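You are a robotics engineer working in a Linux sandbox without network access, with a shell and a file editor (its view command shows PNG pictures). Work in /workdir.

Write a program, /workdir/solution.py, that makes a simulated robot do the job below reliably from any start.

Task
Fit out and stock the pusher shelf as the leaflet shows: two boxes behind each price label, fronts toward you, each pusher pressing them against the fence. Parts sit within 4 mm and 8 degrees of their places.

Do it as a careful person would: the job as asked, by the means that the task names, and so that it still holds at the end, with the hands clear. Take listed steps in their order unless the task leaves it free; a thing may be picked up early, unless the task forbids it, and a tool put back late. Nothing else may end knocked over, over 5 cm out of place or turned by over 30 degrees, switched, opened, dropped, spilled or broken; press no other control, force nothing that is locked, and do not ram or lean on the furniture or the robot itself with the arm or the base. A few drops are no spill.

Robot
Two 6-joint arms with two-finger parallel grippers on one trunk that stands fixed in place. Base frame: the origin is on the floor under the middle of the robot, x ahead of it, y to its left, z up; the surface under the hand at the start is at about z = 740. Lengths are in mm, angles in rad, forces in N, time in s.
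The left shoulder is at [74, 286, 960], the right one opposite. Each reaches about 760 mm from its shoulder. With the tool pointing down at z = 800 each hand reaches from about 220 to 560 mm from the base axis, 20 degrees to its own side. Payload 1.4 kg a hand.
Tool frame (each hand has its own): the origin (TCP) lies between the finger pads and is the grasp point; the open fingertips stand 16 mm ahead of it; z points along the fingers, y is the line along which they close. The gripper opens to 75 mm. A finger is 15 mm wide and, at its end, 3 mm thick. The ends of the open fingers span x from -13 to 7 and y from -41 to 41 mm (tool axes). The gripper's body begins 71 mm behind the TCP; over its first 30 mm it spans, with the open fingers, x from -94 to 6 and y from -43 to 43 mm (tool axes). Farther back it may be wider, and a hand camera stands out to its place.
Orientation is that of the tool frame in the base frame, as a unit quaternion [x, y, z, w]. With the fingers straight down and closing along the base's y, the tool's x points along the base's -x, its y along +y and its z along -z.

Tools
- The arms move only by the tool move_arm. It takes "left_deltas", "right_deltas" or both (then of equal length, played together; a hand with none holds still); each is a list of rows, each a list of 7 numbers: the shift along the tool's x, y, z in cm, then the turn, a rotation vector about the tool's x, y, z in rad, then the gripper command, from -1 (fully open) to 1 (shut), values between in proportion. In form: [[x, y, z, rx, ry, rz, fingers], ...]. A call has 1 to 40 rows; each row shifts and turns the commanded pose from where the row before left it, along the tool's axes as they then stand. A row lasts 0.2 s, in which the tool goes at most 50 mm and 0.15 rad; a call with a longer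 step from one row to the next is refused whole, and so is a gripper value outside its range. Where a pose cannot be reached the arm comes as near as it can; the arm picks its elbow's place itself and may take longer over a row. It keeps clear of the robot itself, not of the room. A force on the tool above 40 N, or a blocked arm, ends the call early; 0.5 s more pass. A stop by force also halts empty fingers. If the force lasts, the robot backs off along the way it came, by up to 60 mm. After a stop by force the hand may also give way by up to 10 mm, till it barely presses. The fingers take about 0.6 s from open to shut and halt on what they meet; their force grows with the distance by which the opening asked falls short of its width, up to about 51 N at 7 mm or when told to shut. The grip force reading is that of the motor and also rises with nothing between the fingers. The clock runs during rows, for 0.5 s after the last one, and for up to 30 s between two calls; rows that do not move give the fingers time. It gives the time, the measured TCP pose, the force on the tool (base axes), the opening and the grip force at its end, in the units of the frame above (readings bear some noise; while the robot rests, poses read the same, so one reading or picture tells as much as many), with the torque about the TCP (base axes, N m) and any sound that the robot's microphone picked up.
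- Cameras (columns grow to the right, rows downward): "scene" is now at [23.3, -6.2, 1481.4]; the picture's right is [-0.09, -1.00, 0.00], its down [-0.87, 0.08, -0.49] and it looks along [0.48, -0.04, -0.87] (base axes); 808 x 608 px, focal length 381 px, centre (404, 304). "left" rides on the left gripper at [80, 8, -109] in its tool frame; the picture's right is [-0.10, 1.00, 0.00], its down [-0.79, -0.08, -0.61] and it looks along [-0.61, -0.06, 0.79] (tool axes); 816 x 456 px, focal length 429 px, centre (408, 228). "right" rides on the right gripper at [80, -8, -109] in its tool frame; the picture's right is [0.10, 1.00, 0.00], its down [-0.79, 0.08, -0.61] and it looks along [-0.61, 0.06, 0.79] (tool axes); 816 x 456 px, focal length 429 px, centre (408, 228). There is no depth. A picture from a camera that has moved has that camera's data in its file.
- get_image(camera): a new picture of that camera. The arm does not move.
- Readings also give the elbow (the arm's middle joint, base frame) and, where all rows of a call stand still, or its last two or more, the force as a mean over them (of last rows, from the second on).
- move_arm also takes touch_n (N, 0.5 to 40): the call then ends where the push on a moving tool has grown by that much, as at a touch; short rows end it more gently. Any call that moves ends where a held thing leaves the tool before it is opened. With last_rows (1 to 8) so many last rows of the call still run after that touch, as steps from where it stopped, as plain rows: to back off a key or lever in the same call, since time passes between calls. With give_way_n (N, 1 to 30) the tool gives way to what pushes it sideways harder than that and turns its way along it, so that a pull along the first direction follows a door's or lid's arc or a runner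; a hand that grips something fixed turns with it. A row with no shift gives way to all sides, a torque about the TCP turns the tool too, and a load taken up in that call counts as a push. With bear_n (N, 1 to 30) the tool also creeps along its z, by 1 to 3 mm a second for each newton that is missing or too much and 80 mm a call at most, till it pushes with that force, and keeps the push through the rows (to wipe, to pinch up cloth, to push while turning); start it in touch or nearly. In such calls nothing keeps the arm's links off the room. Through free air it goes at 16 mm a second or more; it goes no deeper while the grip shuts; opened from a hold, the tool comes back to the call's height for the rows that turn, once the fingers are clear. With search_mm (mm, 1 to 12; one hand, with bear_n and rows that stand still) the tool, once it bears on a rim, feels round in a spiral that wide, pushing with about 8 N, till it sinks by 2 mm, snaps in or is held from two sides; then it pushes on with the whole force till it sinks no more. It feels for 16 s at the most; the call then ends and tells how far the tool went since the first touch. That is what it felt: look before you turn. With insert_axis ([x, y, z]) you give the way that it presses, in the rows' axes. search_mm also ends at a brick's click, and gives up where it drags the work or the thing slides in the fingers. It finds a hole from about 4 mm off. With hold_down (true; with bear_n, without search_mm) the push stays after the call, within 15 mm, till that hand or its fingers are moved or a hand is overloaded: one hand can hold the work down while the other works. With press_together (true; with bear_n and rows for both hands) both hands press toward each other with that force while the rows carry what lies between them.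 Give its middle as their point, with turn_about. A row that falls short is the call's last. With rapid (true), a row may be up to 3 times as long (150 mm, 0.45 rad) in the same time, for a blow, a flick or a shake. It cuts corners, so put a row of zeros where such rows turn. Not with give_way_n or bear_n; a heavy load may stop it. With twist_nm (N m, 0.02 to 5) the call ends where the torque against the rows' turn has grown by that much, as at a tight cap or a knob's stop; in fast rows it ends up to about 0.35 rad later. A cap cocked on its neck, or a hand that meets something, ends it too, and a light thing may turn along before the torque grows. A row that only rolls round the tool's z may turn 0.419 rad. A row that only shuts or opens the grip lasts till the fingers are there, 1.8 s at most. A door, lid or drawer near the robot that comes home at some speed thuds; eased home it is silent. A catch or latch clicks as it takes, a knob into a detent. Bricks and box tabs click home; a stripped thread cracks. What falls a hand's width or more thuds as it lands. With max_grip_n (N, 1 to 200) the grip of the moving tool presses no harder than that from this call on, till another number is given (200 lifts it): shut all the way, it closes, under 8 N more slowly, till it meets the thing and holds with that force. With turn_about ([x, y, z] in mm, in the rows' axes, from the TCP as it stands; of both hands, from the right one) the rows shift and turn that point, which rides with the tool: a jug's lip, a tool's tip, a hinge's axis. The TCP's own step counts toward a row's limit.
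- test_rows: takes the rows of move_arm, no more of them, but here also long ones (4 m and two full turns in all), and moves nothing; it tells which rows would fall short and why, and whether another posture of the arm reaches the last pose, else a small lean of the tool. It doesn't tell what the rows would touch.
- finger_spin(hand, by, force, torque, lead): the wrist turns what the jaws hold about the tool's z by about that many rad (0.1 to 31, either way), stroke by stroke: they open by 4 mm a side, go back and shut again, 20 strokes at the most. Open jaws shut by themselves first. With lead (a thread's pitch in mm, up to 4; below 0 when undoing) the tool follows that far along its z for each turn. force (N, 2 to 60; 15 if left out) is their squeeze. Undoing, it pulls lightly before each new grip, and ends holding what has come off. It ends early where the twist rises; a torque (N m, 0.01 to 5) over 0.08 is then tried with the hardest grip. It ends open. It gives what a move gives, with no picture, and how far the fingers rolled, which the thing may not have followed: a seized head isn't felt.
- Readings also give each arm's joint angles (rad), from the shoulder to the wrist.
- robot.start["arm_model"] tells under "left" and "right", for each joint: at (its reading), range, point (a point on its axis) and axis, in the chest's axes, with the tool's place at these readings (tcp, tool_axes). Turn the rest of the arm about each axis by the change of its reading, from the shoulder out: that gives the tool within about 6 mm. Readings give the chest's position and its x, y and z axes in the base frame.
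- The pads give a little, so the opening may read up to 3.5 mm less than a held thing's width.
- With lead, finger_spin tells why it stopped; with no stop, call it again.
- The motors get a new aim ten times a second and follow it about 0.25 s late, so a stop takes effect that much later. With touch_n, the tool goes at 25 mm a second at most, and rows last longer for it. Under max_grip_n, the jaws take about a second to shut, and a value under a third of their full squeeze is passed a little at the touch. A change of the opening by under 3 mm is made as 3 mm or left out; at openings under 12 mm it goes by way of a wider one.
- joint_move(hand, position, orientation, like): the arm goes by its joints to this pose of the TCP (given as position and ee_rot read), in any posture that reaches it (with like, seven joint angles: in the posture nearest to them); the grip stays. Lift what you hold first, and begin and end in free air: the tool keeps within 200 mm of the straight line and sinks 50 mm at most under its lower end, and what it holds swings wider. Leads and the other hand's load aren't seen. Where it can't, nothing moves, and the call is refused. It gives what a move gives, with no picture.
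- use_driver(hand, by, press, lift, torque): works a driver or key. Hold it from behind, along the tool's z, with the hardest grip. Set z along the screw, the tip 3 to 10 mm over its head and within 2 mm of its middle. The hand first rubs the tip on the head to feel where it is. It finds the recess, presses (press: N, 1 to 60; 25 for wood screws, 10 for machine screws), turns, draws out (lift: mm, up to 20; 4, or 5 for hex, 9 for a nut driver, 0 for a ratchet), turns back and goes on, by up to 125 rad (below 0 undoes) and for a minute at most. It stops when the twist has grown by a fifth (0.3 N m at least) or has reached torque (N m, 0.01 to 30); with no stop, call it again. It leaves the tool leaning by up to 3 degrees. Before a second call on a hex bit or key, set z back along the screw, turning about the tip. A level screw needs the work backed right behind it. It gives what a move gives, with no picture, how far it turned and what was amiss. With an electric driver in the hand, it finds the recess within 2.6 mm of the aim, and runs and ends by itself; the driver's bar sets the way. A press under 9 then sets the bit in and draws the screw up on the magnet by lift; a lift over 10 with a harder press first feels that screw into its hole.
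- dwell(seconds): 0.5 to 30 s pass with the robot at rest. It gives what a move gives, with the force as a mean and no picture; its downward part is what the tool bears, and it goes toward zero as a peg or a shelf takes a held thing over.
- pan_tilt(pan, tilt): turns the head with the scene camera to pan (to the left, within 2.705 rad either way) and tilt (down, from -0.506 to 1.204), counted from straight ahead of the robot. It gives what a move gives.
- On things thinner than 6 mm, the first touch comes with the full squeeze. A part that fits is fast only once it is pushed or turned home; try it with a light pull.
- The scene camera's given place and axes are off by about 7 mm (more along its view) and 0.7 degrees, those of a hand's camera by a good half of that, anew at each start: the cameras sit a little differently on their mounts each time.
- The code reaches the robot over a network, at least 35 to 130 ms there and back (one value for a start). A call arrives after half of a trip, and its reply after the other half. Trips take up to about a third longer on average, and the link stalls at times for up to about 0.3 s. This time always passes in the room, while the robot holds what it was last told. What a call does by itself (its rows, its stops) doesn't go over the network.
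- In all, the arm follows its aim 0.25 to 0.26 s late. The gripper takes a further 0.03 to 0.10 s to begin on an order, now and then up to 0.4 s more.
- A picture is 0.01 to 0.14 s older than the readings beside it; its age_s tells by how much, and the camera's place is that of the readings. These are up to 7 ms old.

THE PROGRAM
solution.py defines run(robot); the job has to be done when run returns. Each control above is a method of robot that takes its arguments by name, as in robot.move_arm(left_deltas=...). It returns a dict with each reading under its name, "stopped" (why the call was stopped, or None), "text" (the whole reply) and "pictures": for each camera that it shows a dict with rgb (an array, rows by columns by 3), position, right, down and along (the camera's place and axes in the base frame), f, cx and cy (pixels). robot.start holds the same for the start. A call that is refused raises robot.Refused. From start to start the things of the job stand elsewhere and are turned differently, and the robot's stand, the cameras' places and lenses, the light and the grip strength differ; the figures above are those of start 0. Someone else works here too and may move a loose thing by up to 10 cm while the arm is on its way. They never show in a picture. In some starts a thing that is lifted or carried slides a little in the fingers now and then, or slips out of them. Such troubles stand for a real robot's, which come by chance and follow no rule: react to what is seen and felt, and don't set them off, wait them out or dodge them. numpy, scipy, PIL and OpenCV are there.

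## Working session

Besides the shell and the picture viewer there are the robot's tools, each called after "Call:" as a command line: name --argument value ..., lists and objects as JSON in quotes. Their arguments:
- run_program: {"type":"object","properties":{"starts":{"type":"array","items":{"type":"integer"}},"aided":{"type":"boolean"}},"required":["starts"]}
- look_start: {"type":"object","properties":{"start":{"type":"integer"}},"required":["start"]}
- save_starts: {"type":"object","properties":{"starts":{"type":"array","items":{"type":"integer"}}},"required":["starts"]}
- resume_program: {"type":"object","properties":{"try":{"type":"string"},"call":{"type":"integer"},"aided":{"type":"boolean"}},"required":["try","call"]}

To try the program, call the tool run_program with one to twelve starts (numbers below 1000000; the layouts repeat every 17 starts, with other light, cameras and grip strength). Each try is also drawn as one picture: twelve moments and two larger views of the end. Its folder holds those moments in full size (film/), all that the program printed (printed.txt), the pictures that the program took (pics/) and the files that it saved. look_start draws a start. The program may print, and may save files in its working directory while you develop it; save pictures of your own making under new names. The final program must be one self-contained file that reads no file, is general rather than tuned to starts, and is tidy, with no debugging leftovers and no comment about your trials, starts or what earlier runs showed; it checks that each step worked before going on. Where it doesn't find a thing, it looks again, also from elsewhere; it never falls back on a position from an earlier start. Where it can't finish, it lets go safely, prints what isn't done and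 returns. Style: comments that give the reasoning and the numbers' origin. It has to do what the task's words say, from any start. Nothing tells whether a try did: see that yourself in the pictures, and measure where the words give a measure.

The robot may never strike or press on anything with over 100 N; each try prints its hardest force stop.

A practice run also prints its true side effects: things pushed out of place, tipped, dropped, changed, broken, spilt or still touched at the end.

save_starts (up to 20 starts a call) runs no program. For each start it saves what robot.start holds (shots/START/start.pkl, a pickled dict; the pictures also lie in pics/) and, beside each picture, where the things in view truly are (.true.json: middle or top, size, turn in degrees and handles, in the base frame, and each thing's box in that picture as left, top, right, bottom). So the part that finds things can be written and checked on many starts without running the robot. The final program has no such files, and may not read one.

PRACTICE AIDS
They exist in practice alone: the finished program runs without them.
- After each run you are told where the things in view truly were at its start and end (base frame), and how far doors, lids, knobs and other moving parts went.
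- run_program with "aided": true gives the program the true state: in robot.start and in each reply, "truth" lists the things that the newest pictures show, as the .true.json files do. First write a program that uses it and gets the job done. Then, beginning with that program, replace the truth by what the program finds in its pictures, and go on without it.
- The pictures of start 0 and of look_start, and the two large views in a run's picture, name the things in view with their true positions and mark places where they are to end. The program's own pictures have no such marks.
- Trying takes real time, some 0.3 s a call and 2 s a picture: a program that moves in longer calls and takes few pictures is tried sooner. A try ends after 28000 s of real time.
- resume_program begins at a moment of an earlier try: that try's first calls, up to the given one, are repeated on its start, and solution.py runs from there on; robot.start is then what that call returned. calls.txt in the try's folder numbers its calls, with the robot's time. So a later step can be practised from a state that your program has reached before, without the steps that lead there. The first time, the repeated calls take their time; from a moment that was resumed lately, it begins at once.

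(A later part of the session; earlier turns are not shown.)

```bash
cd /workdir; cat src/c_vision.py
```

```text
# ------------------------------------------------------------------ matching edges in pictures

class View:
    """A picture, its camera's pose T with covariance C, and a mask of what the robot hides."""

    def __init__(self, picture):
        self.rgb = picture["rgb"]
        self.image = cv2.GaussianBlur(self.rgb.astype(np.float32), (0, 0), 0.6)
        self.f, self.centre = picture["f"], np.array([picture["cx"], picture["cy"]]) - 0.5
        u, _, v = np.linalg.svd(np.array([picture[k] for k in ("right", "down", "along")]).T)
        self.given = pose(picture["position"], u @ v)
        self.T, self.C = self.given, spread(6, 0.6)
        self.size = np.array(self.rgb.shape[1::-1])
        self.hidden = np.zeros(self.rgb.shape[:2], bool)

    def pixels(self, points):
        P = put(inv(self.T), points)
        return self.centre + self.f * P[..., :2] / np.maximum(P[..., 2:], 1)

    def rays(self, uv):
        return np.c_[(uv - self.centre) / self.f, np.ones(len(uv))] @ self.T[:3, :3].T

    def on_level(self, uv, z):
        rays = self.rays(uv)
        return self.T[:3, 3] + rays * ((z - self.T[2, 3]) / np.minimum(rays[:, 2:], -1e-3))

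    def shows(self, uv):
        ok = (uv > 4).all(-1) & (uv < self.size - 5).all(-1)
        ok[ok] = ~self.hidden[uv[ok][:, 1].astype(int), uv[ok][:, 0].astype(int)]
        return ok

    def colours(self, uv):
        flat = uv.reshape(-1, 2).astype(np.float32)
        grid = np.resize(flat, (len(flat) // 1024 + 1, 1024, 2))   # remap limits its map's sides
        found = cv2.remap(self.image, grid, None, cv2.INTER_CUBIC, borderMode=cv2.BORDER_REPLICATE)
        return found.reshape(-1, 3)[:len(flat)].reshape(uv.shape[:-1] + (3,))

    def cover(self, solids, margin=0):
        """Mask of the pixels that convex solids (corners in base axes) cover."""
        mask = np.zeros(self.hidden.shape, np.uint8)
        for corners in solids:
            P = put(inv(self.T), corners)
            front, back = P[P[:, 2] >= 8], P[P[:, 2] < 8]
            if len(front):
                share = (front[:, None, 2:] - 8) / (front[:, None, 2:] - back[:, 2:])
                P = np.vstack([front, (front[:, None] + share * (back - front[:, None])).reshape(-1, 3)])
                uv = self.centre + self.f * P[:, :2] / P[:, 2:]
                cv2.fillConvexPoly(mask, cv2.convexHull(uv.round().astype(np.int32)), 1)
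        return cv2.dilate(mask, np.ones((2 * margin + 1,) * 2)) > 0

    def cast(self, uv, things):
        """Depth, surface normal and surface number of what each pixel shows."""
        rays = self.rays(uv)
        depth, normal, surface = np.full(len(uv), 1e5), np.zeros((len(uv), 3)), np.full(len(uv), -1)
        for k, thing in enumerate(things):
            R = thing.T[:3, :3]
            d, face = thing.shape.hit((self.T[:3, 3] - thing.T[:3, 3]) @ R, rays @ R)
            m = d < depth
            depth[m], normal[m] = d[m], thing.shape.planes[face[m], :3] @ R.T
            surface[m] = 2 * k + thing.shape.tint[face[m]]
        return depth, normal, surface

    def edges(self, thing, things, gap=6):
        """Points on the visible edges of a thing: edge number, place in the thing's axes,
        pixel, and the edge's normal in the picture (pointing outward on the outline)."""
        A, B = (thing.shape.corners[thing.shape.edges[:, k]] for k in (0, 1))
        M = inv(self.T) @ thing.T
        scale = self.f / np.maximum(put(M, (A + B) / 2)[:, 2], 100)
        count = np.clip(np.linalg.norm(B - A, axis=1) * scale / gap + 0.5, 0, 200).astype(int)
        edge = np.repeat(np.arange(len(count)), count)
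        share = (np.arange(len(edge)) - np.repeat(np.cumsum(count) - count, count) + 0.5) / count[edge]
        X = A[edge] + (B - A)[edge] * share[:, None]
        P, along = put(M, X), (B - A)[edge] @ M[:3, :3].T
        z = np.maximum(P[:, 2:], 1)
        uv = self.centre + self.f * P[:, :2] / z
        tangent = along[:, :2] - P[:, :2] / z * along[:, 2:]
        length = np.linalg.norm(tangent, axis=1, keepdims=True) + 1e-9
        n = tangent[:, ::-1] * [-1, 1] / length
        ok = (z[:, 0] > 30) & self.shows(uv) & ((length * self.f / z)[:, 0] > 4)
        edge, X, z, uv, n = edge[ok], X[ok], z[ok, 0], uv[ok], n[ok]
        # An edge shows where the rays just beside it meet different surfaces, one of them at it.
        (d1, n1, s1), (d2, n2, s2) = (self.cast(uv + k * n, things) for k in (-0.03, 0.03))
        ok = np.abs(np.minimum(d1, d2) - z) < 0.6 + 0.002 * z
        ok &= (s1 != s2) | ((n1 * n2).sum(1) < 0.95) | (np.abs(d1 - d2) > 4)
        n = n * np.where(d1 > d2, -1, 1)[:, None]
        twins = np.unique(np.c_[uv[ok] / 2, 2 * n[ok] ** 2].round(), axis=0, return_index=True)[1]
        ok = np.nonzero(ok)[0][np.sort(twins)]
        return edge[ok], X[ok], uv[ok], n[ok], np.abs(d1 - d2)[ok] > 1e4

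    def steps(self, uv, n, reach):
        """Brightness steps along each normal: their offsets, and strengths from 0 to 1."""
        k = np.arange(-reach - 1.5, reach + 1.6, 0.5)
        line = uv[:, None] + k[:, None] * n[:, None]
        beside = (n[:, ::-1] * [1, -1])[:, None]
        profile = sum(self.colours(line + a * beside) for a in (-3, -1.5, 0, 1.5, 3)) / 5
        slope = np.sqrt(((profile[:, 2:] - profile[:, :-2]) ** 2).mean(2))
        a, b, c = slope[:, :-2], slope[:, 1:-1], slope[:, 2:]
        peak = (b > a) & (b >= c) & (b > 1.5)       # grain alone gives steps of about 1
        offset = k[2:-2] + 0.25 * peak * (a - c) / np.minimum(a - 2 * b + c, -1e-6)
        return offset, peak * b / (b + 5)

    def edge_field(self, blur):
        """Per pixel, the doubled direction of the brightness slope, saturating with its size."""
        root = np.sqrt(np.maximum(self.image, 0))
        gx, gy = (cv2.Sobel(root, cv2.CV_32F, *order) / 8 for order in ((1, 0), (0, 1)))
        xx, yy, xy = ((a * b).mean(2) for a, b in ((gx, gx), (gy, gy), (gx, gy)))
        field = np.dstack([xx - yy, 2 * xy]) / (xx + yy + 0.2 ** 2)[..., None]
        field[self.hidden] = 0
        return cv2.GaussianBlur(field, (0, 0), blur)


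def doubled(n):
    return np.stack([n[..., 0] ** 2 - n[..., 1] ** 2, 2 * n[..., 0] * n[..., 1]], -1)


def fit(view, used, things, widths=(4, 2.5, 1.5, 1, 0.7), outline_only=False, expected={}):
    """Move the camera and the loose things among `used`, as far as their covariances allow, until
    their edges lie on the picture's. Each round looks for steps within a narrower width (pixels).
    Updates poses and covariances; returns for each thing how well its edges match (0 to 1) and
    how many points of them show. `expected` holds poses to stay near, if not those to start from."""
    free = [view] + [t for t in used if t.C is not None]
    starts, size = [expected.get(b, b.T) for b in free], 6 * len(free)
    prior = np.zeros((size, size))
    for k, b in enumerate(free):
        prior[6 * k:6 * k + 6, 6 * k:6 * k + 6] = np.linalg.inv(b.C + spread(1e-3, 1e-4))
    for width in widths:
        parts = []
        for k, thing in enumerate(used):
            edge, X, uv, n, outline = view.edges(thing, things)
            if outline_only:
                edge, X, uv, n = edge[outline], X[outline], uv[outline], n[outline]
            M = inv(view.T) @ thing.T
            P = put(M, X)
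            slope = view.f / P[:, 2:] * np.c_[n, -(n * P[:, :2]).sum(1) / P[:, 2]]
            J = np.zeros((len(X), size))
            J[:, :6] = -np.c_[slope, np.cross(P, slope)]
            if thing.C is not None:
                at, own = 6 * free.index(thing), slope @ M[:3, :3]
                J[:, at:at + 6] = np.c_[own, np.cross(X, own)]
            # Points on one edge share their errors, so a long edge counts less than its points.
            parts.append((J, uv, n, 1 / (2 + np.bincount(edge)[edge] / 10), np.full(len(X), k)))
        J, uv, n, trust, owner = (np.concatenate(column) for column in zip(*parts))
        offset, strength = view.steps(uv, n, int(2 * width + 2))
        moved = np.concatenate([untwist(inv(T) @ b.T) for T, b in zip(starts, free)])
        x, each = np.zeros(size), np.arange(len(J))
        for _ in range(5):
            match = strength * np.exp(-0.5 * ((offset - (J @ x)[:, None]) / width) ** 2)
            best = match.argmax(1)
            weighted = J.T * (match[each, best] * trust / width ** 2)
            H = weighted @ J + prior
            x = np.linalg.solve(H, weighted @ offset[each, best] - prior @ moved)
        for k, b in enumerate(free):
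            b.T = b.T @ twist(x[6 * k:6 * k + 6])
    C = np.linalg.inv(H)
    for k, b in enumerate(free):
        b.C = C[6 * k:6 * k + 6, 6 * k:6 * k + 6]
    counts = np.bincount(owner, minlength=len(used))
    return np.bincount(owner, match[each, best], len(used)) / np.maximum(counts, 1), counts


def aim_camera(view, used, things, reach, rolls, tries=5):
    """Fit a camera whose pose is too uncertain for `fit` alone: slide the expected edges over the
    picture by up to `reach` pixels at several rolls, and refine the best few places."""
    found = [view.edges(t, things, 12) for t in used]
    X = np.vstack([put(t.T, f[1]) for t, f in zip(used, found)])
    direction = doubled(np.vstack([f[3] for f in found]))
    if len(X) < 10:
        return 0.0
    T0, C0, pad = view.T, view.C, reach + 80
    field = np.pad(view.edge_field(2.5), ((pad, pad), (pad, pad), (0, 0)))
    depth, places = np.median(put(inv(T0), X)[:, 2]), []
    for roll in rolls:
        view.T = T0 @ turn(2, roll * DEG)
        at = view.pixels(X).round().astype(int).clip(-70, view.size + 70) + pad
        score = sum(field[v - reach:v + reach + 1:3, u - reach:u + reach + 1:3] @ d
                    for (u, v), d in zip(at, direction)).astype(np.float32)
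        for j, i in np.argwhere(score == cv2.dilate(score, np.ones((3, 3)))):
            du, dv = (3 * i - reach) / view.f, (3 * j - reach) / view.f
            # The camera is off both in place and in direction; let each explain a part.
            step = np.r_[-0.3 * depth * du, -0.3 * depth * dv, 0, 0.65 * dv, -0.65 * du, 0]
            places.append((score[j, i], view.T @ twist(step)))
    results = []
    for _, T in sorted(places, key=lambda p: -p[0])[:tries]:
        view.T, view.C = T, C0
        match, counts = fit(view, used, things, (5, 3, 2, 1.2, 0.7))
        results.append((match @ counts / max(counts.sum(), len(X)), view.T))
    match, view.T = max(results, key=lambda r: r[0])
    view.C = C0
    return match


def locate(view, thing, things, mm, degrees, tries=3):
    """Find a thing near its pose, within so many mm and degrees on the level: score a grid of
    poses, and fit the best few. The camera stays. Returns the match and the number of points."""
    T0, camera = thing.T, (view.T, view.C)
    _, X, _, n, _ = view.edges(thing, things, 8)
    if len(X) < 8:
        return 0.0, 0
    pixel = np.median(put(inv(view.T) @ T0, X)[:, 2]) / view.f
    step = max(2 * pixel, mm / 9)
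    shifts = np.arange(-mm, mm + 0.1, step)
    angles = np.linspace(-degrees, degrees, 2 * int(degrees * DEG * thing.shape.high[0] / step) + 3) * DEG
    grid = np.meshgrid(shifts, shifts, angles, indexing="ij")
    poses = pose(T0[:3, 3]) @ standing(*grid, 0) @ pose(R=T0[:3, :3])
    uv = view.pixels(put_all(poses, X))
    u, v = np.moveaxis(uv.round().astype(int).clip(0, view.size - 1), -1, 0)
    score = (view.edge_field(0.6 * step / pixel)[v, u] * doubled(n)).sum(-1).mean(-1)
    score -= 0.02 * (grid[0] ** 2 + grid[1] ** 2) / mm ** 2
    peaks = np.flatnonzero(score == maximum_filter(score, 3))
    results = []
    for k in peaks[np.argsort(-score.flat[peaks])[:tries]]:
        thing.T, thing.C = poses.reshape(-1, 4, 4)[k], spread((mm / 2, mm / 2, 0), (0, 0, degrees / 2))
        view.T, view.C = camera
        match, counts = fit(view, [thing], things, (2.5, 1.5, 1, 0.7), expected={thing: T0})
        results.append((match[0] * min(1, counts[0] * 6 / (len(X) * 8)), counts[0], thing.T))
    view.T, view.C = camera
    match, count, thing.T = max(results, key=lambda r: r[0])
    return match, count
```

```bash
cd /workdir; cat src/d_arm.py
```

```text
# ------------------------------------------------------------------ the arms

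class Trouble(Exception):
    """A step went wrong in a way that a fresh look and another try may mend."""


def check(condition, trouble):
    if not condition:
        raise Trouble(trouble)


class Arm:
    """One arm, steered by its true poses. Its errors are learnt with a Kalman filter: the seat of
    its base (6 numbers), joint offsets (6), sag per torque (6) and the camera's seat (6)."""

    SAG = np.array([0, 0.06, 0.12, 1.0, 1.0, 0]) * DEG          # usual values, per N m
    SCATTER = spread(0.5, 0.15)                                 # what the model leaves unexplained
    DRIFT = np.diag(np.r_[[0.4] * 3, np.zeros(6), [0.1 * DEG] * 3, np.zeros(12)] ** 2)   # with each swing

    def __init__(self, robot, name):
        self.robot, self.name, self.side = robot, name, SIDE[name]
        self.held, self.grip, self.load = None, None, 0.0       # thing, its pose in the tool, kg
        self.strain = np.zeros(6)                               # by how much moves have fallen short
        self.x = np.r_[np.zeros(12), self.SAG, np.zeros(6)]
        self.P = np.diag(np.r_[[12] * 3, [0.7 * DEG] * 3, np.array([1, 1, 1, 3, 3, 3]) * DEG,
                               0.7 * self.SAG + 1e-5, 3, 3, 5, [0.3 * DEG] * 3] ** 2)
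        self.take(robot.start)
        self.fingers = -1.0
        self.mount = inv(self.read) @ View(robot.start["pictures"][name]).given

    def take(self, reply):
        """Note the readings. The joint angles tell the tool's turn more finely than ee_rot."""
        angles = np.delete(reply[self.name + "_joint angles"], 2)
        self.read = pose(reply[self.name + "_position"], links(self.side, angles)[3][:3, :3])
        self.q = solve_joints(self.side, self.read)
        self.opening = reply[self.name + "_gripper_width"]
        self.force = np.array(reply[self.name + "_contact_force"])
        self.text, self.stopped = reply["text"], reply["stopped"]

    def base(self, x):
        seat = shift(60, 300 * self.side, 900)
        return seat @ twist(x[:6]) @ inv(seat)

    def joint_errors(self, q, x):
        return x[6:12] + x[12:18] * gravity_torques(self.side, q, self.load)

    def true_links(self, q, x=None):
        x = self.x if x is None else x
        return [self.base(x) @ T for T in links(self.side, q + self.joint_errors(q, x))]

    @property
    def T(self):
        """The tool's true pose."""
        return self.true_links(self.q)[3]

    @property
    def camera_seat(self):
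        return self.mount @ twist(self.x[18:])

    def joints_for(self, T):
        """The readings at which the tool is truly at T."""
        q = solve_joints(self.side, inv(self.base(self.x)) @ T)
        return q - self.joint_errors(q - self.x[6:12], self.x)

    def room(self, T):
        return joint_room(self.joints_for(T))

    def solids(self):
        """Rough hulls of the whole arm, for masking it in pictures."""
        *joints, tool = self.true_links(self.q)
        ball = block(*[(-48, 48)] * 3)
        balls = [put(T, ball) for T in joints + [tool @ shift(*-TCP)]]
        return ([np.vstack(balls[k:k + 2]) for k in range(3)]
                + [put(tool, s) for s in hand_solids(self.opening)])

    # ---- learning

    def camera_model(self, q):
        """The camera's true pose at these readings, and its slopes by the error numbers."""
        def camera(x):
            return self.true_links(q, x)[3] @ self.mount @ twist(x[18:])
        T = camera(self.x)
        return T, np.array([untwist(inv(T) @ camera(self.x + d)) for d in 1e-5 * np.eye(24)]).T * 1e5

    def look(self):
        """A hand picture, placed by what is known of the arm."""
        view = View(self.robot.get_image(camera=self.name)["pictures"][self.name])
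        view.q = solve_joints(self.side, view.given @ inv(self.mount))
        view.T, slopes = self.camera_model(view.q)
        view.C = slopes @ self.P @ slopes.T + self.SCATTER
        view.expected = view.T, view.C
        tool = view.T @ inv(self.camera_seat)
        view.hidden = view.cover([put(tool, s) for s in hand_solids(self.opening)[:8]], 4)
        return view

    def learn(self, view):
        """Take over what a fit against the shelf has told about the camera's pose."""
        T0, C0 = view.expected
        gain = self.P @ self.camera_model(view.q)[1].T @ np.linalg.inv(C0)
        self.x = self.x + gain @ untwist(inv(T0) @ view.T)
        self.P = self.P - gain @ (C0 - view.C) @ gain.T

    def find_fingers(self):
        """Learn the camera's seat from the fingers' outline. Returns how well that matched."""
        view = self.look()
        view.hidden[:] = False
        view.hidden[335:] = True                # below this row the slides join the outline
        # The fingers are the darkest thing in sight; clipping the rest removes its edges.
        view.T = self.camera_seat
        inside = view.cover(finger_solids(self.opening)) & ~view.hidden
        view.image = np.minimum(view.image, 1.7 * np.percentile(view.image[inside], 60))
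        fingers = Thing("fingers", pose(), shape=Shape(finger_solids(self.opening)))
        T0, view.C = view.T, self.P[18:, 18:].copy()
        C0 = view.C
        for widths in ((20, 14, 10, 7, 5, 3), (2, 1.2, 0.7)):
            # Wide rounds only bring the outline near; the covariance must not hold them back.
            view.C = C0 * (25 if widths[0] > 2 else 1)
            match = fit(view, [fingers], [fingers], widths, outline_only=True)[0][0]
        if match > 0.45:
            C = view.C + spread(0.2, 0.05)
            gain = self.P[:, 18:] @ np.linalg.inv(C0)
            self.x = self.x + gain @ untwist(inv(T0) @ view.T)
            self.P = self.P - gain @ (C0 - C) @ gain.T
        return match

    def seen_slide(self, view):
        """By how much the held thing seems to have moved since it was taken, in the tool's axes."""
        shape = Shape([put(self.first_grip, solid) for solid in self.held.shape.solids])
        down, camera, results = -self.T[2, :3], (view.T, view.C), []
        for sunk, pitch in itertools.product((0, 8, 16), (-8, 0, 8)):
            view.T, view.C = self.camera_seat, spread(0.15, 0.1)
            thing = Thing("held", pose(sunk * down) @ turn(1, pitch * DEG), spread((7, 0.3, 9), (0.3, 7, 0.3)), shape)
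            match = fit(view, [thing], [thing], (3, 2, 1.2, 0.7), expected={thing: pose()})[0][0]
            results.append((match - 0.002 * np.abs(untwist(thing.T) / [1, 1, 1, DEG, DEG, DEG]).sum(), thing.T))
        view.T, view.C = camera
        return max(results, key=lambda r: r[0])[1]

    def check_grip(self, view):
        """Follow a slide of the held thing. It is seen almost edge on, which biases the fit,
        so it is compared with the fit made as it was taken; about 1 degree of scatter remains."""
        slide = untwist(self.seen_slide(view) @ inv(self.bias)) * [1, 0, 1, 0, 1, 0]
        seen, corners = twist(slide) @ self.first_grip, self.held.shape.corners
        moved = np.linalg.norm(put(seen, corners) - put(self.grip, corners), axis=1).max()
        note("   slide", slide[[0, 2]], slide[4] / DEG, moved)
        if moved > 2 + 0.06 * self.held.shape.high[0]:
            self.grip = seen
        self.held.T = self.T @ self.grip

    # ---- moving

    def rows_through(self, readings, step):
        """Rows that lead from the first reading through the others, at most `step` mm each."""
        rows, (at, *readings) = [], readings
        for T in readings:
            v = untwist(inv(at) @ T)
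            n = int(max(np.linalg.norm(v[:3]) / step, np.linalg.norm(v[3:]) / 0.14)) + 1
            for k in range(n):
                along = twist(v * k / n)[:3, :3].T @ v[:3]
                rows.append([*(along / n / 10), *(v[3:] / n), self.fingers])
            at = T
        return rows

    def play(self, rows, **options):
        rows = [[float(number) for number in row] for row in rows]
        for k in range(0, len(rows), 40):
            self.take(self.robot.move_arm(**{self.name + "_deltas": rows[k:k + 40]}, **options))
            if self.held is not None:
                self.held.T = self.T @ self.grip
            if self.stopped:
                break
        return self.stopped

    def still(self, count=1):
        return [[0, 0, 0, 0, 0, 0, self.fingers]] * count

    def move(self, *poses, step=30, **options):
        """Straight moves through true poses. Returns why it stopped early, or None."""
        q = self.joints_for(np.array(poses))
        check(joint_room(q).min() > -0.02, "the way leads out of reach")
        readings = [self.read, *links(self.side, q)[3]]
        stopped = self.play(self.rows_through(readings, step), **options)
        self.strain = np.zeros(6) if stopped else self.strain + untwist(inv(self.read) @ readings[-1])
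        return stopped

    def relax(self):
        """Take back what the moves since the last `settle` have fallen short by, so that the tool
        no longer presses on what stopped it."""
        self.play(self.rows_through([self.read, self.read @ twist(-self.strain)], 10))
        self.strain = np.zeros(6)

    def swing(self, *postures):
        """Move evenly in the joints, which stays within their ranges. The arm trails its aim by a
        quarter of a second, so it waits two rows at each corner lest it cut it."""
        readings, q = [self.read], self.q
        self.P = self.P + self.DRIFT
        for goal in postures:
            between = q + (goal - q) * np.linspace(0, 1, 60)[:, None]
            T = links(self.side, between)[3]
            steps = [untwist(d) for d in inv(T[:-1]) @ T[1:]]
            rows = sum(max(np.linalg.norm(v[:3]) / 42, np.linalg.norm(v[3:]) / 0.125) for v in steps)
            n = int(rows) + 1
            readings += list(links(self.side, q + (goal - q) * np.r_[1:n + 1, n, n][:, None] / n)[3])
            q = goal
        return self.play(self.rows_through(readings[:-2], 49))

    def miss(self, T):
        """How far the tool is from T: mm and degrees."""
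        v = untwist(inv(self.T) @ T)
        return np.linalg.norm(v[:3]), np.linalg.norm(v[3:]) / DEG

    def settle(self, T, mm=0.7, degrees=0.3, tries=4):
        """Friction leaves the tool short of its command; add the rest until it is there."""
        for _ in range(tries):
            if np.all(np.less(self.miss(T), (mm, degrees))) or self.move(T):
                break
        self.strain = np.zeros(6)

    def open_to(self, width, **options):
        self.fingers = float(np.clip(1 - width / 37.5, -1, 1))
        return self.play(self.still(2), **options)
```

```bash
cd /workdir; cat src/e_planning.py
```

```text
# ------------------------------------------------------------------ room to move

TIGHT, ROOMY, WIDE = 1, 6, 14                   # clearances: the least, the wanted, and in travel


def skin(solids, gap=7):
    """Points along the edges of eight-cornered solids, and more thinly over their faces."""
    points = []
    for corners in solids:
        cube = corners.reshape(2, 2, 2, 3)
        counts = [int(np.linalg.norm(np.diff(cube, axis=k), axis=-1).max() / gap) + 1 for k in range(3)]
        index = np.indices(np.add(counts, 1)).reshape(3, -1).T
        outer = ((index == 0) | (index == counts)).sum(1)
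        share = (index / counts)[(outer > 1) | ((outer == 1) & ((index % 3 == 0).sum(1) > 1))]
        weights = np.stack([1 - share, share], -1)
        points.append(np.einsum("ni,nj,nk,ijkc->nc", *weights.swapaxes(0, 1), cube))
    return np.vstack(points)


@functools.cache
def hand_points(opening):
    return skin(hand_solids(opening))


@functools.cache
def own_points(kind):
    return skin([block(*zip(s.min(0), s.max(0))) for s in SHAPES[kind].solids])


def solids_of(things):
    return [put(t.T, s) for t in things for s in t.shape.solids]


class Relief:
    """Heights of solids that stand on the table, grown by a clearance. What is clear of them
    can also rise straight up."""

    CORNER, CELLS = np.array([-100, -850]), np.array([1100, 1700])      # a cell is 1 mm wide

    def __init__(self, solids):
        height = np.full(self.CELLS, TABLE, np.float32)
        for corners in solids:
            cells = self.cells(corners)
            low, high = cells.min(0), cells.max(0) + 1
            inside = cv2.fillConvexPoly(np.zeros(high - low, np.uint8),
                                        cv2.convexHull((cells - low)[:, ::-1].astype(np.int32)), 1) > 0
            faces = ConvexHull(corners).equations
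            faces = faces[faces[:, 2] > 0.3]
            xy = self.CORNER + low + np.argwhere(inside)
            top = (-(xy @ faces[:, :2].T + faces[:, 3]) / faces[:, 2]).min(1)
            patch = height[low[0]:high[0], low[1]:high[1]]
            patch[inside] = np.maximum(patch[inside], top)
        self.heights = {c: cv2.dilate(height, np.ones((2 * c + 1,) * 2)) for c in (TIGHT, ROOMY, WIDE)}

    def cells(self, points):
        return (points[..., :2] - self.CORNER + 0.5).astype(int).clip(0, self.CELLS - 1)

    def gap(self, T, points, clearance=TIGHT):
        """For each pose, how high the lowest of its points stays above the relief."""
        P = put_all(T, points)
        at = self.cells(P)
        return (P[..., 2] - self.heights[clearance][at[..., 0], at[..., 1]]).min(-1)


# The robot's own stand: its plate, the post of the head and the feet of the arms.
STAND = [block((-80, 160), (-425, 425), (TABLE, 895)), block((-80, 0), (-45, 45), (TABLE, 1500))]
STAND += [block((0, 125), (300 * s - 60, 300 * s + 60), (TABLE, 1000)) for s in (-1, 1)]


def detours(arm, q):
    """Postures above q by which a move can leave it or come to it."""
    T = links(arm.side, q)[3]
    out = T[:3, 3] * [1, 1, 0] - [60, 300 * arm.side, 0]
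    out /= np.linalg.norm(out)
    found = [q]
    for up in (40, 90, 160):
        for back in (0, 15, 35, 60, 100, -40):
            raised = solve_joints(arm.side, pose(np.array([0, 0, up]) - back * out) @ T)
            if joint_room(raised) > 0.03:
                found.append(raised)
                break
    return found + [q - [0, angle, 0, 0, 0, 0] for angle in (0.2, 0.45)]


def route(arm, goal, points, relief):
    """Postures that take the points of hand and load to the goal posture, or None. Only near its
    two ends may the way come closer to things than the wide clearance."""
    ends = np.array([arm.true_links(q)[3] for q in (arm.q, goal)])
    # Where the hand now is, it may well seem to touch what it has just left; it must not get deeper.
    least = min(relief.gap(ends[0], points) - 1, 0)

    def clear(a, b):
        q = a + (b - a) * np.linspace(0, 1, int(np.abs(b - a).sum() / 0.03) + 2)[:, None]
        T = arm.true_links(q)[3]
        far = np.minimum(*(np.abs((T - end)[:, :2]).dot([150, 150, 150, 1]).max(1) for end in ends)) > 25
        return (relief.gap(T, points) > (least if a is arm.q else 0)).all() and (relief.gap(T[far], points, WIDE) > (30 if arm.held else WIDE)).all()

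    starts = [q for q in detours(arm, arm.q) if clear(arm.q, q)]
    goals = [q for q in detours(arm, goal) if clear(q, goal)]
    for a, b in sorted(itertools.product(starts, goals),
                       key=lambda p: np.linalg.norm(np.diff([arm.q, *p, goal], axis=0), axis=1).sum()):
        for middle in ([], [(a + b) / 2 - [0, 0.3, 0, 0, 0, 0]]):
            way = [a] + middle + [b]
            if all(map(clear, way, way[1:])):
                return [q for q, last in zip(way + [goal], [arm.q] + way) if q is not last]
    return None


def looks_at(arm, target, distances):
    """Reachable tool poses whose camera has the target in the part of its picture that the
    fingers leave free."""
    ray = arm.mount[:3, :3] @ [0, -0.27, 0.96]
    T = np.array([pose(target) @ turn(2, yaw * DEG) @ turn(1, -tilt * DEG) @ turn(0, roll * DEG) @ DOWN
                  @ pose(-arm.mount[:3, 3] - distance * ray)
                  for yaw in range(-180, 180, 20) for tilt in (-20, 0, 15, 30)
                  for roll in (-30, -15, 0, 15, 30) for distance in distances])
    return T[arm.room(T) > 0.1]


# ------------------------------------------------------------------ choosing grips

# Ways to pinch: quarter turns from closing across the thickness, the width between the pads,
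# offsets along the thing, and the height of the TCP. Fence and strip are taken high, so that the
# fingertips stay above the shelf's walls and the fingers' thick part above the dividers.
PINCHES = {
    "divider": [(0, 2.9, (0, 25, 50), 49)],
    "fence": [(0, 3.6, range(0, 100, 10), 44)],
    "strip": [(0, 10.8, range(0, 100, 15), 30)],
    "rose": [(0, 42, (0, 15, 30, 42), 66)],
    "tea": [(0, 42, (0, 15, 30, 42), 66)],
    "plaster": [(0, 40, (0, 12), 74), (1, 66, (0,), 76)],
}
PICK_PLAY = (26, 14)                            # by how much the fingers open beyond the width
RISE = 45                                       # lifts the fingertips clear of any of these things
RELAY_COST = 6                                  # of setting a thing down on the way, as against awkward grips
TIP = 15                                        # from the TCP to the fingertips
SLANTS = tuple(s * a for a in range(10, 41, 5) for s in (-1, 1))


class Grip:
    """The tool's pose in a thing's axes as it takes hold (`take`) and once the thing lies flat
    between the pads (`T`). The two differ for a slanted pinch, which lengthens the reach: it has
    one pad over a top edge and the other fingertip against a face."""

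    def __init__(self, kind, quarters, width, offset, height, tilt, slant=0):
        top = SHAPES[kind].high[2]
        self.width, self.tilt, self.slant, self.depth = width, tilt, slant, top - height + TIP - 0.55 * abs(slant)
        self.edge = turn(2, quarters * np.pi / 2) @ shift(offset, np.sign(slant) * width / 2, top)
        self.take, self.T, self.span = self.pose_at(slant), self.pose_at(0), self.span_at(slant)
        self.release = max(width + (8 if width > 20 else 4), 13)     # the gripper skips narrower ones
        self.cost = (offset / 45) ** 2 + (tilt / 30) ** 2 + abs(slant) / 2 + quarters % 2

    def span_at(self, slant):
        return (self.width + self.depth * np.sin(np.abs(slant) * DEG)) / np.cos(slant * DEG)

    def pose_at(self, slant):
        return (self.edge @ turn(0, slant * DEG) @ shift(0, -np.sign(self.slant) * self.span_at(slant) / 2, TIP - self.depth)
                @ turn(1, -self.tilt * DEG) @ DOWN)

    def held_at(self, opening):
        """The tool's pose on the thing; the opening tells how much of a slant is left."""
        slants = np.linspace(0, self.slant, 36)
        return self.pose_at(slants[np.abs(self.span_at(slants) - opening).argmin()])


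@functools.cache
def grips_for(kind, slants=(0,)):
    """`slants` are angles by which the pads may miss lying flat on the thing."""
    return [Grip(kind, quarters + half, width, offset, height, tilt, slant)
            for quarters, width, offsets, height in PINCHES[kind] for half in (0, 2)
            for offset in sorted({s * o for o in offsets for s in (-1, 1)})
            for tilt in (-30, -25, -20, -10, 0, 10, 20, 30, 40, 50) for slant in slants]


def hover(arm, T, rise):
    """Tool poses above T, and the lean (degrees) that they need to stay in reach, or inf."""
    leans = np.array([0, 6, 12, 18])
    T = T[..., None, :, :]
    above = pose(T[..., :3, 3] + [0, 0, rise], (turn(1, -leans * DEG) @ T)[..., :3, :3])
    reached = arm.room(above) > 0.05
    first = reached.argmax(-1)
    return (np.take_along_axis(above, first[..., None, None, None], -3)[..., 0, :, :],
            np.where(reached.any(-1), leans[first], np.inf))


class Stop:
    """A pose T at which a thing is taken or left; the hand comes to it from `rise` above and
    `beyond` farther from the robot."""

    def __init__(self, T, rise=RISE, beyond=0, cost=0.0, exact=False):
        self.T, self.rise, self.beyond, self.cost, self.exact = T, rise, beyond, cost, exact


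def reach_costs(arm, poses, holds, rise, exact=False):
    """Cost of each tool pose on a thing (columns) at each pose of it (rows); inf where out of reach."""
    T = poses[:, None] @ np.array(holds)
    room = arm.room(T)
    cost = np.full(room.shape, np.inf)
    ok = room > 0.06
    cost[ok] = 0.15 / room[ok] + hover(arm, T[ok], rise)[1] * (1000 if exact else 0.15)
    return np.where(cost < 100, cost, np.inf)


class Planner:
    """Finds how to bring one thing to a goal among the others, by way of the table if it has to
    change hands or be turned further than a wrist can."""

    def __init__(self, arms, thing, others, ground):
        self.arms, self.thing, self.ground = arms, thing, ground
        self.others, self.itself = Relief(others), Relief(solids_of([thing]))

    def access(self, arm, T, rise, opening):
        """Cost of the closeness to other things on the way down to T; inf if the hand touches."""
        above = hover(arm, T, rise)[0]
        way, points = np.array([blend(T, above, k) for k in (0, 0.3, 0.6, 1)]), hand_points(round(opening))
        if self.others.gap(way, points).min() < 2:
            return np.inf
        return 2 * (self.others.gap(way, points, ROOMY).min() < 10)

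    def opening(self, arm, grip):
        """The widest opening with which the hand gets astride the thing, and its cost."""
        T = self.thing.T @ grip.take
        for k, play in enumerate(PICK_PLAY):
            opening = min(grip.span + play, 75)
            if self.itself.gap(T, hand_points(round(opening))) > 2:
                cost = self.access(arm, T, RISE, opening) + k
                if cost < np.inf:
                    return opening, cost
        return 0, np.inf

    def leaving(self, arm, grip, stop):
        """Cost of letting go at a stop."""
        if self.itself.gap(self.thing.T @ grip.T, hand_points(60)) < 2:
            return np.inf
        return self.access(arm, stop.T @ grip.T, stop.rise, grip.release)

    def ways(self, grips, stops=None):
        """The cheapest (cost, arm, grip, stop) to let go at one of the stops; without stops, to
        take the thing where it is."""
        found, holds = [], [g.T if stops else g.take for g in grips]
        places = stops or [Stop(self.thing.T)]
        for arm in self.arms:
            costs = np.vstack([reach_costs(arm, s.T[None], holds, s.rise, s.exact) + s.cost for s in places])
            costs += [g.cost for g in grips]
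            done = set()
            for k in np.argsort(costs, None)[:np.isfinite(costs).sum()]:
                stop, grip = places[k // len(grips)], grips[k % len(grips)]
                if grip not in done and len(done) < 200:
                    extra = self.leaving(arm, grip, stop) if stops else self.opening(arm, grip)[1]
                    if extra < np.inf:
                        found.append((costs.flat[k] + extra, arm, grip, stop))
                        done.add(grip)
        return sorted(found, key=lambda way: way[0])

    def spots(self):
        """Free poses on the part of the table that is known to be there."""
        low, high = self.ground.min(0), self.ground.max(0)
        T = standing(*np.mgrid[low[0]:high[0]:22, low[1]:high[1]:40, 0:2 * np.pi:np.pi / 8].reshape(3, -1))
        shape = self.thing.shape
        foot = block(*zip(shape.low[:2], shape.high[:2]), [0])
        rim = ConvexHull(self.ground).equations
        corners = put_all(T, foot)[..., :2]
        T = T[(corners @ rim[:, :2].T + rim[:, 2] < 0).all((1, 2))]
        base = skin([block(*zip(shape.low[:2] - 8, shape.high[:2] + 8), (0, 1))])
        return T[self.others.gap(T, base, ROOMY) > -1]

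    def first_leg(self, goals, limit):
        """The cost of getting to one of the goals, and the hand, grip and stop of the first carry
        toward it, or None. No way by the table is sought that would cost more than the limit."""
        grips = grips_for(self.thing.kind)
        takes, gives = self.ways(grips), self.ways(grips, goals)
        if not takes and self.thing.kind in LANES:
            takes = self.ways(grips_for(self.thing.kind, SLANTS))
        direct = [(a[0] + b[0], *b[1:]) for a in takes for b in gives if a[1:3] == b[1:3]]
        best = min(direct, key=lambda way: way[0], default=None)
        limit = min(limit, best[0]) if best else limit
        if takes and gives and limit > takes[0][0] + gives[0][0] + RELAY_COST:
            return self.relay(takes, gives, limit) or best
        return best

    def relay(self, takes, gives, limit):
        """The cost, hand and grip among `takes`, and the spot on the table, that best lead on to `gives`."""
        spots = self.spots()
        legs = [np.hstack([reach_costs(way[1], spots, [way[2].T], RISE) + way[0] for way in ways[:60]])
                for ways in (takes, gives)]
        # Clearance is dear to work out, so it is added only for the pair that looks best so far.
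        checked = [np.zeros(leg.shape, bool) for leg in legs]
        for _ in range(1500):
            total = legs[0].min(1) + legs[1].min(1) + RELAY_COST
            if not len(total) or total.min() >= limit:
                break
            at = total.argmin()
            pair = [leg[at].argmin() for leg in legs]
            if all(c[at, k] for c, k in zip(checked, pair)):
                return total[at], *takes[pair[0]][1:3], Stop(spots[at])
            for leg, c, k, ways in zip(legs, checked, pair, (takes, gives)):
                if not c[at, k]:
                    _, arm, grip, _ = ways[k]
                    leg[at, k] += self.access(arm, spots[at] @ grip.T, RISE, min(grip.width + PICK_PLAY[0], 75))
                    c[at, k] = True
        return None

    def shove(self, distance, overrun):
        """The hand and the two tool poses between which its shut fingers move a pusher by this
        distance along its track, or None. The fingertips reach 16 mm down its plate. The soft arm
        has to be sent beyond the mark, and springs on by up to `overrun` when the pusher gives."""
        lean, aside, roll = np.mgrid[0:51:7, -30:31:15, -105:106:35].reshape(3, -1) * DEG
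        T = self.thing.T @ shift(z=78) @ turn(1, -lean) @ turn(0, aside) @ turn(2, roll) @ DOWN @ shift(z=-15)
        points, backs, sign = hand_points(0), np.arange(6, 44, 2), np.sign(distance)
        clear = np.array([self.itself.gap(shift(-sign * b) @ T, points, ROOMY) > 0 for b in backs])
        back = backs[clear.argmax(0)]
        starts = shift(-sign * back) @ T
        ends = shift(distance + sign * ROOMY) @ starts
        # The farther back the tips have to stay, the more of a ramp the finger is to the plate's edge.
        costs = np.where(clear.any(0), back / 4 + 2 * (lean ** 2 + aside ** 2), np.inf)
        found = []
        for arm in self.arms:
            reach = costs + np.maximum(*(reach_costs(arm, P, [pose()], 35)[:, 0] for P in (starts, shift(overrun) @ ends)))
            for k in np.argsort(reach)[:min(np.isfinite(reach).sum(), 60)]:
                way = np.array([blend(starts[k], ends[k], share) for share in np.linspace(0, 1, 12)])
                if self.others.gap(way, points, ROOMY).min() > 4:
                    found.append((reach[k], arm, starts[k], ends[k]))
                    break
        return min(found, key=lambda way: way[0])[1:] if found else None


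def seat_goals(shelf, kind, y=0):
    """Where a part sits in the shelf. Dividers and the fence fit either way round. Each is brought
    down on the side of its seat that is away from the pushers, which stand only 3 mm from the fence."""
    x, yaws, beyond = {"divider": (POCKET_X, (0, 180), 8), "fence": (FENCE_X, (-90, 90), -14),
                       "strip": (RIB_X, (-90,), -5)}[kind]
    return [Stop(shelf.T @ standing(x, y, yaw * DEG, FLOOR), 30, beyond, exact=True) for yaw in yaws]


def lane_goals(shelf, kind, free_from):
    """Where a box may be let go in its lane, behind x = free_from. At the end of the arm's reach it
    leans toward the robot on its front edge, far less than the 24 degrees at which it would tip."""
    half, height = SHAPES[kind].high[1:]
    return [Stop(shelf.T @ shift(free_from + gap + height * np.sin(lean * DEG), LANES[kind], DECK)
                 @ turn(1, -lean * DEG) @ standing(half, 0, -np.pi / 2, 0), 64, 0, lean / 3 + gap / 10, True)
            for lean in (0, 5, 10, 15) for gap in (3, 14, 20)]
```

```bash
cd /workdir; cat src/f_finding.py
```

```text
# ------------------------------------------------------------------ finding things

KIT = {"strip": 1, "rose": 2, "tea": 2, "plaster": 2, "fence": 1, "divider": 4}    # plainest first
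FOUND = 0.38                                    # real things rate 0.42 to 0.8, clutter up to 0.36

# Logarithms of red and of blue over green, measured against the table's colour.
TINTS = {"grey": (0, 0), "shelf": (-0.055, 0.08), "fence": (-0.07, 0.02), "pusher": (0.66, -0.9),
         "rose": (0.19, 0.1), "tea": (-0.155, -0.21), "plaster": (-0.13, 0.17), "strip": (-0.7, -0.88)}


def tint(rgb):
    log = np.log(np.maximum(rgb, 3))
    return log[..., [0, 2]] - log[..., 1:2]


@functools.cache
def edge_samples(kind):
    """Points on a shape's edges, with the edge's direction and the normals of the two faces that
    meet there. Short edges get more than their share, since they tell where a long thing ends."""
    rows = []
    for solid in SHAPES[kind].solids:
        part = Shape([solid])
        for a, b in part.corners[part.edges]:
            faces = part.planes[np.abs(part.planes @ np.c_[np.r_[a, 1], np.r_[b, 1]]).max(1) < 1e-3, :3]
            count = int(np.sqrt(np.linalg.norm(b - a)) / 1.6)
            rows += [(a + (b - a) * (k + 0.5) / count, b - a, *faces[:2]) for k in range(count)]
    return tuple(np.array(column, np.float32) for column in zip(*rows))


class Finder:
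    """Searches a picture for things that stand on the table."""

    def __init__(self, view):
        self.view, self.field = view, view.edge_field(0.8)
        self.grid = np.indices(view.size).T.reshape(-1, 2)
        x, y, _ = view.on_level(self.grid, TABLE).T
        ahead = (np.abs(x - 480) < 220) & (np.abs(y) < 500) & ~view.hidden.ravel()     # mostly table
        tints = tint(cv2.GaussianBlur(view.image, (0, 0), 0.8))
        tints -= np.median(tints.reshape(-1, 2)[ahead], 0)
        nearest = np.argmin([((tints - np.float32(t)) ** 2).sum(-1) for t in TINTS.values()], 0)
        self.tinted = {kind: (nearest == k) & ~view.hidden for k, kind in enumerate(TINTS)}
        self.tinted["divider"] = self.tinted["leaflet"] = nearest <= 2

    def lookup(self, image, uv):
        u, v = np.moveaxis((uv + 0.5).astype(int).clip(0, self.view.size - 1), -1, 0)
        return image[v, u]

    def colour_share(self, kind, poses, taken):
        """How much of a thing has its colour at each pose. Dividers are as grey as the table; for
        them the table beside the foot is looked at too, which rules out the table's edge and legs."""
        across, up = {"fence": ([0], [0.6]), "divider": ([-2.5, 0, 2.5], [0, 1])}.get(kind, ([-0.6, 0.6], [1]))
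        points = block(np.linspace(-0.9, 0.9, 7), across, up) * SHAPES[kind].high
        uv = self.view.pixels(put_all(poses, points))
        return self.lookup(self.tinted[kind] | (taken & (kind == "divider")), uv).mean(1)

    def edge_share(self, kind, poses, taken):
        """How well a thing's edges show at each pose, leaving out the pixels already taken."""
        X, along, *faces = edge_samples(kind)
        M = (inv(self.view.T) @ poses).astype(np.float32)
        P, along = put_all(M, X), along @ np.swapaxes(M[:, :3, :3], 1, 2)
        eye = inv(M)[:, :3, 3]
        facing = np.maximum(*(eye @ n.T - (n * X).sum(1) for n in faces)) > 0
        flat = P[..., :2] / np.maximum(P[..., 2:], 1)
        uv, tangent = self.view.centre + self.view.f * flat, along[..., :2] - flat * along[..., 2:]
        strength = -(self.lookup(self.field, uv) * doubled(tangent)).sum(-1) / ((tangent ** 2).sum(-1) + 1)
        counted = facing & ~self.lookup(taken, uv)
        return (strength * counted).sum(1) / np.maximum(counted.sum(1), 0.7 * facing.sum(1))

    def proposals(self, kind, taken, inside):
        """Poses at which an edge in the picture is the middle of one of the thing's top edges."""
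        shape = SHAPES[kind]
        near = cv2.dilate(self.tinted[kind].astype(np.uint8), np.ones((5, 5))) > 0
        at = self.grid[((np.linalg.norm(self.field, axis=2) > 0.3) & near & ~taken).ravel()]
        angle = np.arctan2(*self.lookup(self.field, at).T[::-1]) / 2
        a, b = (self.view.on_level(at + k * np.c_[-np.sin(angle), np.cos(angle)], TABLE + shape.high[2])
                for k in (0, 1))
        lines = standing(a[:, 0], a[:, 1], np.arctan2(*(b - a).T[1::-1]) % np.pi - np.pi)[inside(a)]
        sides = shape.corners[shape.corners[:, 2] == shape.high[2], 1]
        offsets = (sides.min(), sides.max()) if np.ptp(sides) > 5 else [sides.mean()]
        return np.vstack([lines @ turn(2, k * 3.5 / shape.high[0]) @ shift(y=-offset)
                          for k in range(-3, 4) for offset in offsets])

    def search(self, kind, known, inside):
        """The rating of the best place for one more thing of this kind, and the thing there.
        `inside` tells at which points it may stand."""
        view, tips = self.view, np.outer([-1, 1], [SHAPES[kind].high[0], 0, 0])
        taken = view.hidden | view.cover(solids_of(known), 1)
        poses = self.proposals(kind, taken, inside)
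        colours = self.colour_share(kind, poses, taken)
        poses, colours = poses[colours > 0.4], colours[colours > 0.4]
        scores = colours ** 2 * np.concatenate([self.edge_share(kind, part, taken)
                                                for part in np.array_split(poses, len(poses) // 3000 + 1)])
        best, camera = (0.0, None), (view.T, view.C)
        for _ in range(min(len(poses), 6)):
            thing = Thing(kind, poses[scores.argmax()], spread((6, 3, 0), (0, 0, 3)))
            scores[np.abs(put_all(poses, tips) - put(thing.T, tips)).max((1, 2)) < 9] = -1
            match = fit(view, [thing], known + [thing], (2, 1.2, 0.7))[0][0]
            view.T, view.C = camera
            edges, colour = (share(kind, thing.T[None], taken)[0] for share in (self.edge_share, self.colour_share))
            best = max(best, (np.sqrt(max(match * edges * colour, 0)), thing), key=lambda found: found[0])
        return best

    def shelf(self):
        """The shelf, from its three orange pushers, or None."""
        _, _, stats, centres = cv2.connectedComponentsWithStats(
            cv2.morphologyEx(self.tinted["pusher"].astype(np.uint8), cv2.MORPH_OPEN, np.ones((5, 5))))
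        points = self.view.on_level(centres[1:][np.argsort(-stats[1:, cv2.CC_STAT_AREA])[:12]], TABLE + 58)
        ys = np.array(list(LANES.values()))
        for left, middle, right in itertools.permutations(points, 3):
            T = standing(*middle[:2], np.arctan2(*(left - right)[1::-1]) - np.pi / 2) @ shift(-PUSHER_X, -ys[1])
            if np.abs(put(T, block([PUSHER_X], ys, [58])) - [left, middle, right]).max() < 12:
                shelf = Thing("shelf", T)
                if locate(self.view, shelf, [shelf], 12, 3)[0] > 0.45:
                    return Thing("shelf", shelf.T)
        return None

    def pusher_travel(self, rest):
        """How far back a pusher stands from its pose at rest, or None if it is hidden. Seen from
        the front, the top of its plate is the last orange along its track."""
        travels = np.arange(-10, PUSHER_LOCK + 20)
        tops = put_all(rest @ shift(travels), block([0], (-10, 0, 10), [SHAPES["pusher"].high[2]]))
        orange = self.lookup(self.tinted["pusher"], self.view.pixels(tops)).mean(1) > 0.5
        return float(np.clip(travels[orange].max() - 3, 0, PUSHER_LOCK)) if orange.sum() > 1 else None


def facing(view, thing, things):
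    """1 if the thing's front is where its pose has it, -1 if opposite, 0 if this picture can't tell."""
    def shown(points):
        points = put(thing.T, points)
        uv = view.pixels(points)
        seen = view.shows(uv) & (view.cast(uv, things)[0] > put(inv(view.T), points)[:, 2] - 2)
        return view.colours(uv), seen

    if thing.kind == "strip":
        # Three white labels lie on its green front, one before each lane.
        eye = put(inv(thing.T), view.T[:3, 3])
        side = np.sign(eye[1])
        x = side * (np.array(list(LANES.values()))[:, None] + np.linspace(-16, 16, 9)).ravel()
        (label, a), (green, b) = (shown(block(x + d, [side * thing.shape.high[1]], (10, 14, 18))) for d in (0, side * 50))
        if view.f * thing.shape.high[2] * abs(eye[1]) / (eye @ eye) < 4.5 or (a & b).sum() < 20:      # pixels high
            return 0
        whiter = (tint(label) - tint(green))[a & b, 1].mean()
        return -side if whiter > 0.3 else side if whiter < 0.1 else 0
    # The name on a box's lid is printed 3.5 mm behind the middle, in letters 7 to 10 mm high.
    x = np.linspace(-0.65, 0.65, 40) * thing.shape.high[0]
    (back, a), (front, b) = (shown(block(x, s * np.arange(2.5, 8), [thing.shape.high[2]])) for s in (1, -1))
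    if (a & b).sum() < 60:
        return 0
    darker = np.log(front[a & b].mean() / back[a & b].mean())
    return np.sign(darker) if abs(darker) > 0.06 else 0


def seating(view, thing, things, rim):
    """1 if a part sits in the seat that its pose gives, -1 if an end is still up on the rim (the
    pose then follows it), 0 if this picture can't tell."""
    seat, camera, results = thing.T, (view.T, view.C), []
    for a, b in itertools.product((0, rim), repeat=2):
        view.T, view.C = camera
        thing.T = seat @ shift(z=(a + b) / 2) @ turn(1, (a - b) / (2 * thing.shape.high[0]))
        thing.C = spread((2, 0.7, 0.7), (1, 0.2, 0.3))
        match, count = fit(view, [thing], things, (2, 1.2, 0.7))
        results.append((match[0] * (count[0] > 60), thing.T))
    view.T, view.C = camera
    seated, raised = results[0], max(results[1:], key=lambda r: r[0])
    note("   seating", np.array([r[0] for r in results]))
    sure = abs(seated[0] - raised[0]) > 0.08 and max(seated[0], raised[0]) > 0.45
    thing.T = raised[1] if sure and raised[0] > seated[0] else seat
    return np.sign(seated[0] - raised[0]) * sure


class World:
    """What is known of the things on the table."""

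    def __init__(self, finder):
        self.shelf = finder.shelf()
        check(self.shelf, "the shelf is not in sight")
        self.pushers, self.parts = {lane: Thing("pusher", self.pusher_at(lane, 0)) for lane in LANES}, []
        rating, self.leaflet = finder.search("leaflet", [self.shelf], lambda p: self.within(p, 250, 550, 300))
        check(rating > FOUND, "the leaflet is not in sight")
        self.ground = put(self.shelf.T, self.shelf.shape.corners)[:, :2]    # points known to lie on the table

    @property
    def things(self):
        return [self.shelf, self.leaflet, *self.pushers.values(), *self.parts]

    def solids(self, without=None):
        return STAND + solids_of(t for t in self.things if t is not without)

    def within(self, points, near, far, aside):
        x, y, _ = put(inv(self.shelf.T), points).T
        return (near < x) & (x < far) & (np.abs(y) < aside)

    def travel(self, lane):
        """How far a lane's pusher stands back from its rest."""
        return (inv(self.shelf.T) @ self.pushers[lane].T)[0, 3] - PUSHER_X

    def pusher_at(self, lane, travel):
        return self.shelf.T @ shift(PUSHER_X + travel, LANES[lane])

    def boxes_in(self, lane):
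        """The boxes that stand in a lane, from the back to the front."""
        return sorted((t for t in self.parts if t.home and t.kind == lane), key=lambda t: -t.T[0, 3])

    def close_up(self, lane):
        """Move a lane's boxes as far forward as its pusher must have pushed them."""
        limit = PUSHER_X + self.travel(lane) + SHAPES["pusher"].low[0]
        for box in self.boxes_in(lane):
            x, y = (inv(self.shelf.T) @ box.T)[:2, 3]
            if x > limit - box.shape.high[1]:
                x = limit - box.shape.high[1]
                box.T = self.shelf.T @ standing(x, y, -np.pi / 2, DECK)
            limit = x - box.shape.high[1]

    def missing(self):
        return list((collections.Counter(KIT) - collections.Counter(t.kind for t in self.parts)).elements())

    def refine(self, view, used, before={}):
        """Fit the camera and these things together. Returns each thing's match and number of points."""
        before = {t: before.get(t, t.T) for t in used}
        for t in used:
            t.C = (None if t is self.shelf else spread((1.5, 0.3, 0), 0) if t.kind == "pusher" else
                   spread(1, (1.5, 0.3, 0.5)) if t.home else spread((4, 4, 0), (0, 0, 2)))
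        found = dict(zip(used, zip(*fit(view, used, self.things, expected=before))))
        for t, (match, count) in found.items():
            if t.kind == "pusher" or match < 0.4 or count < 30:
                t.T = before[t]
        return found

    def find_missing(self, finder, earlier):
        """Search for the parts that are not accounted for. One that stands where one of the
        `earlier` ones stood keeps what was known of its front."""
        for kind in self.missing():
            rating, thing = finder.search(kind, self.things, lambda p: self.within(p, -260, 320, 640))
            note("   found", kind, rating)
            if rating > FOUND:
                for old in earlier:
                    if old.kind == kind and np.linalg.norm((old.T - thing.T)[:3, 3]) < 15:
                        thing.T = thing.T @ turn(2, np.pi * (old.T[:3, 0] @ thing.T[:3, 0] < 0))
                        thing.front_known = old.front_known
                self.parts.append(thing)
        self.refine(finder.view, self.things)
        for thing in self.parts:
            if not thing.front_known:
                self.check_front(finder.view, thing)

    def check_front(self, view, thing):
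        """Turn a thing's pose round if its print shows it to be wrong. Returns whether it was."""
        sign = facing(view, thing, self.things) if thing.kind in PRINTED else 1
        thing.front_known |= sign != 0
        if sign < 0:
            thing.T = thing.T @ turn(2, np.pi)
        return sign < 0

    def survey(self, finder):
        """Bring everything up to date from a picture of the head camera."""
        earlier, self.parts = [t for t in self.parts if not t.home], [t for t in self.parts if t.home]
        aim_camera(finder.view, [self.shelf, self.leaflet], self.things + earlier, 12, [0], 2)
        for lane, pusher in self.pushers.items():
            travel = finder.pusher_travel(self.pusher_at(lane, 0))
            if travel is not None:
                pusher.T = self.pusher_at(lane, PUSHER_LOCK if travel > PUSHER_LOCK - 8 else travel * (travel > 8))
            self.close_up(lane)
        self.find_missing(finder, earlier)
        feet = [put(t.T, t.shape.corners)[:, :2] for t in self.parts]
        self.ground = np.vstack([self.ground] + feet)
        self.ground = self.ground[ConvexHull(self.ground).vertices]
```

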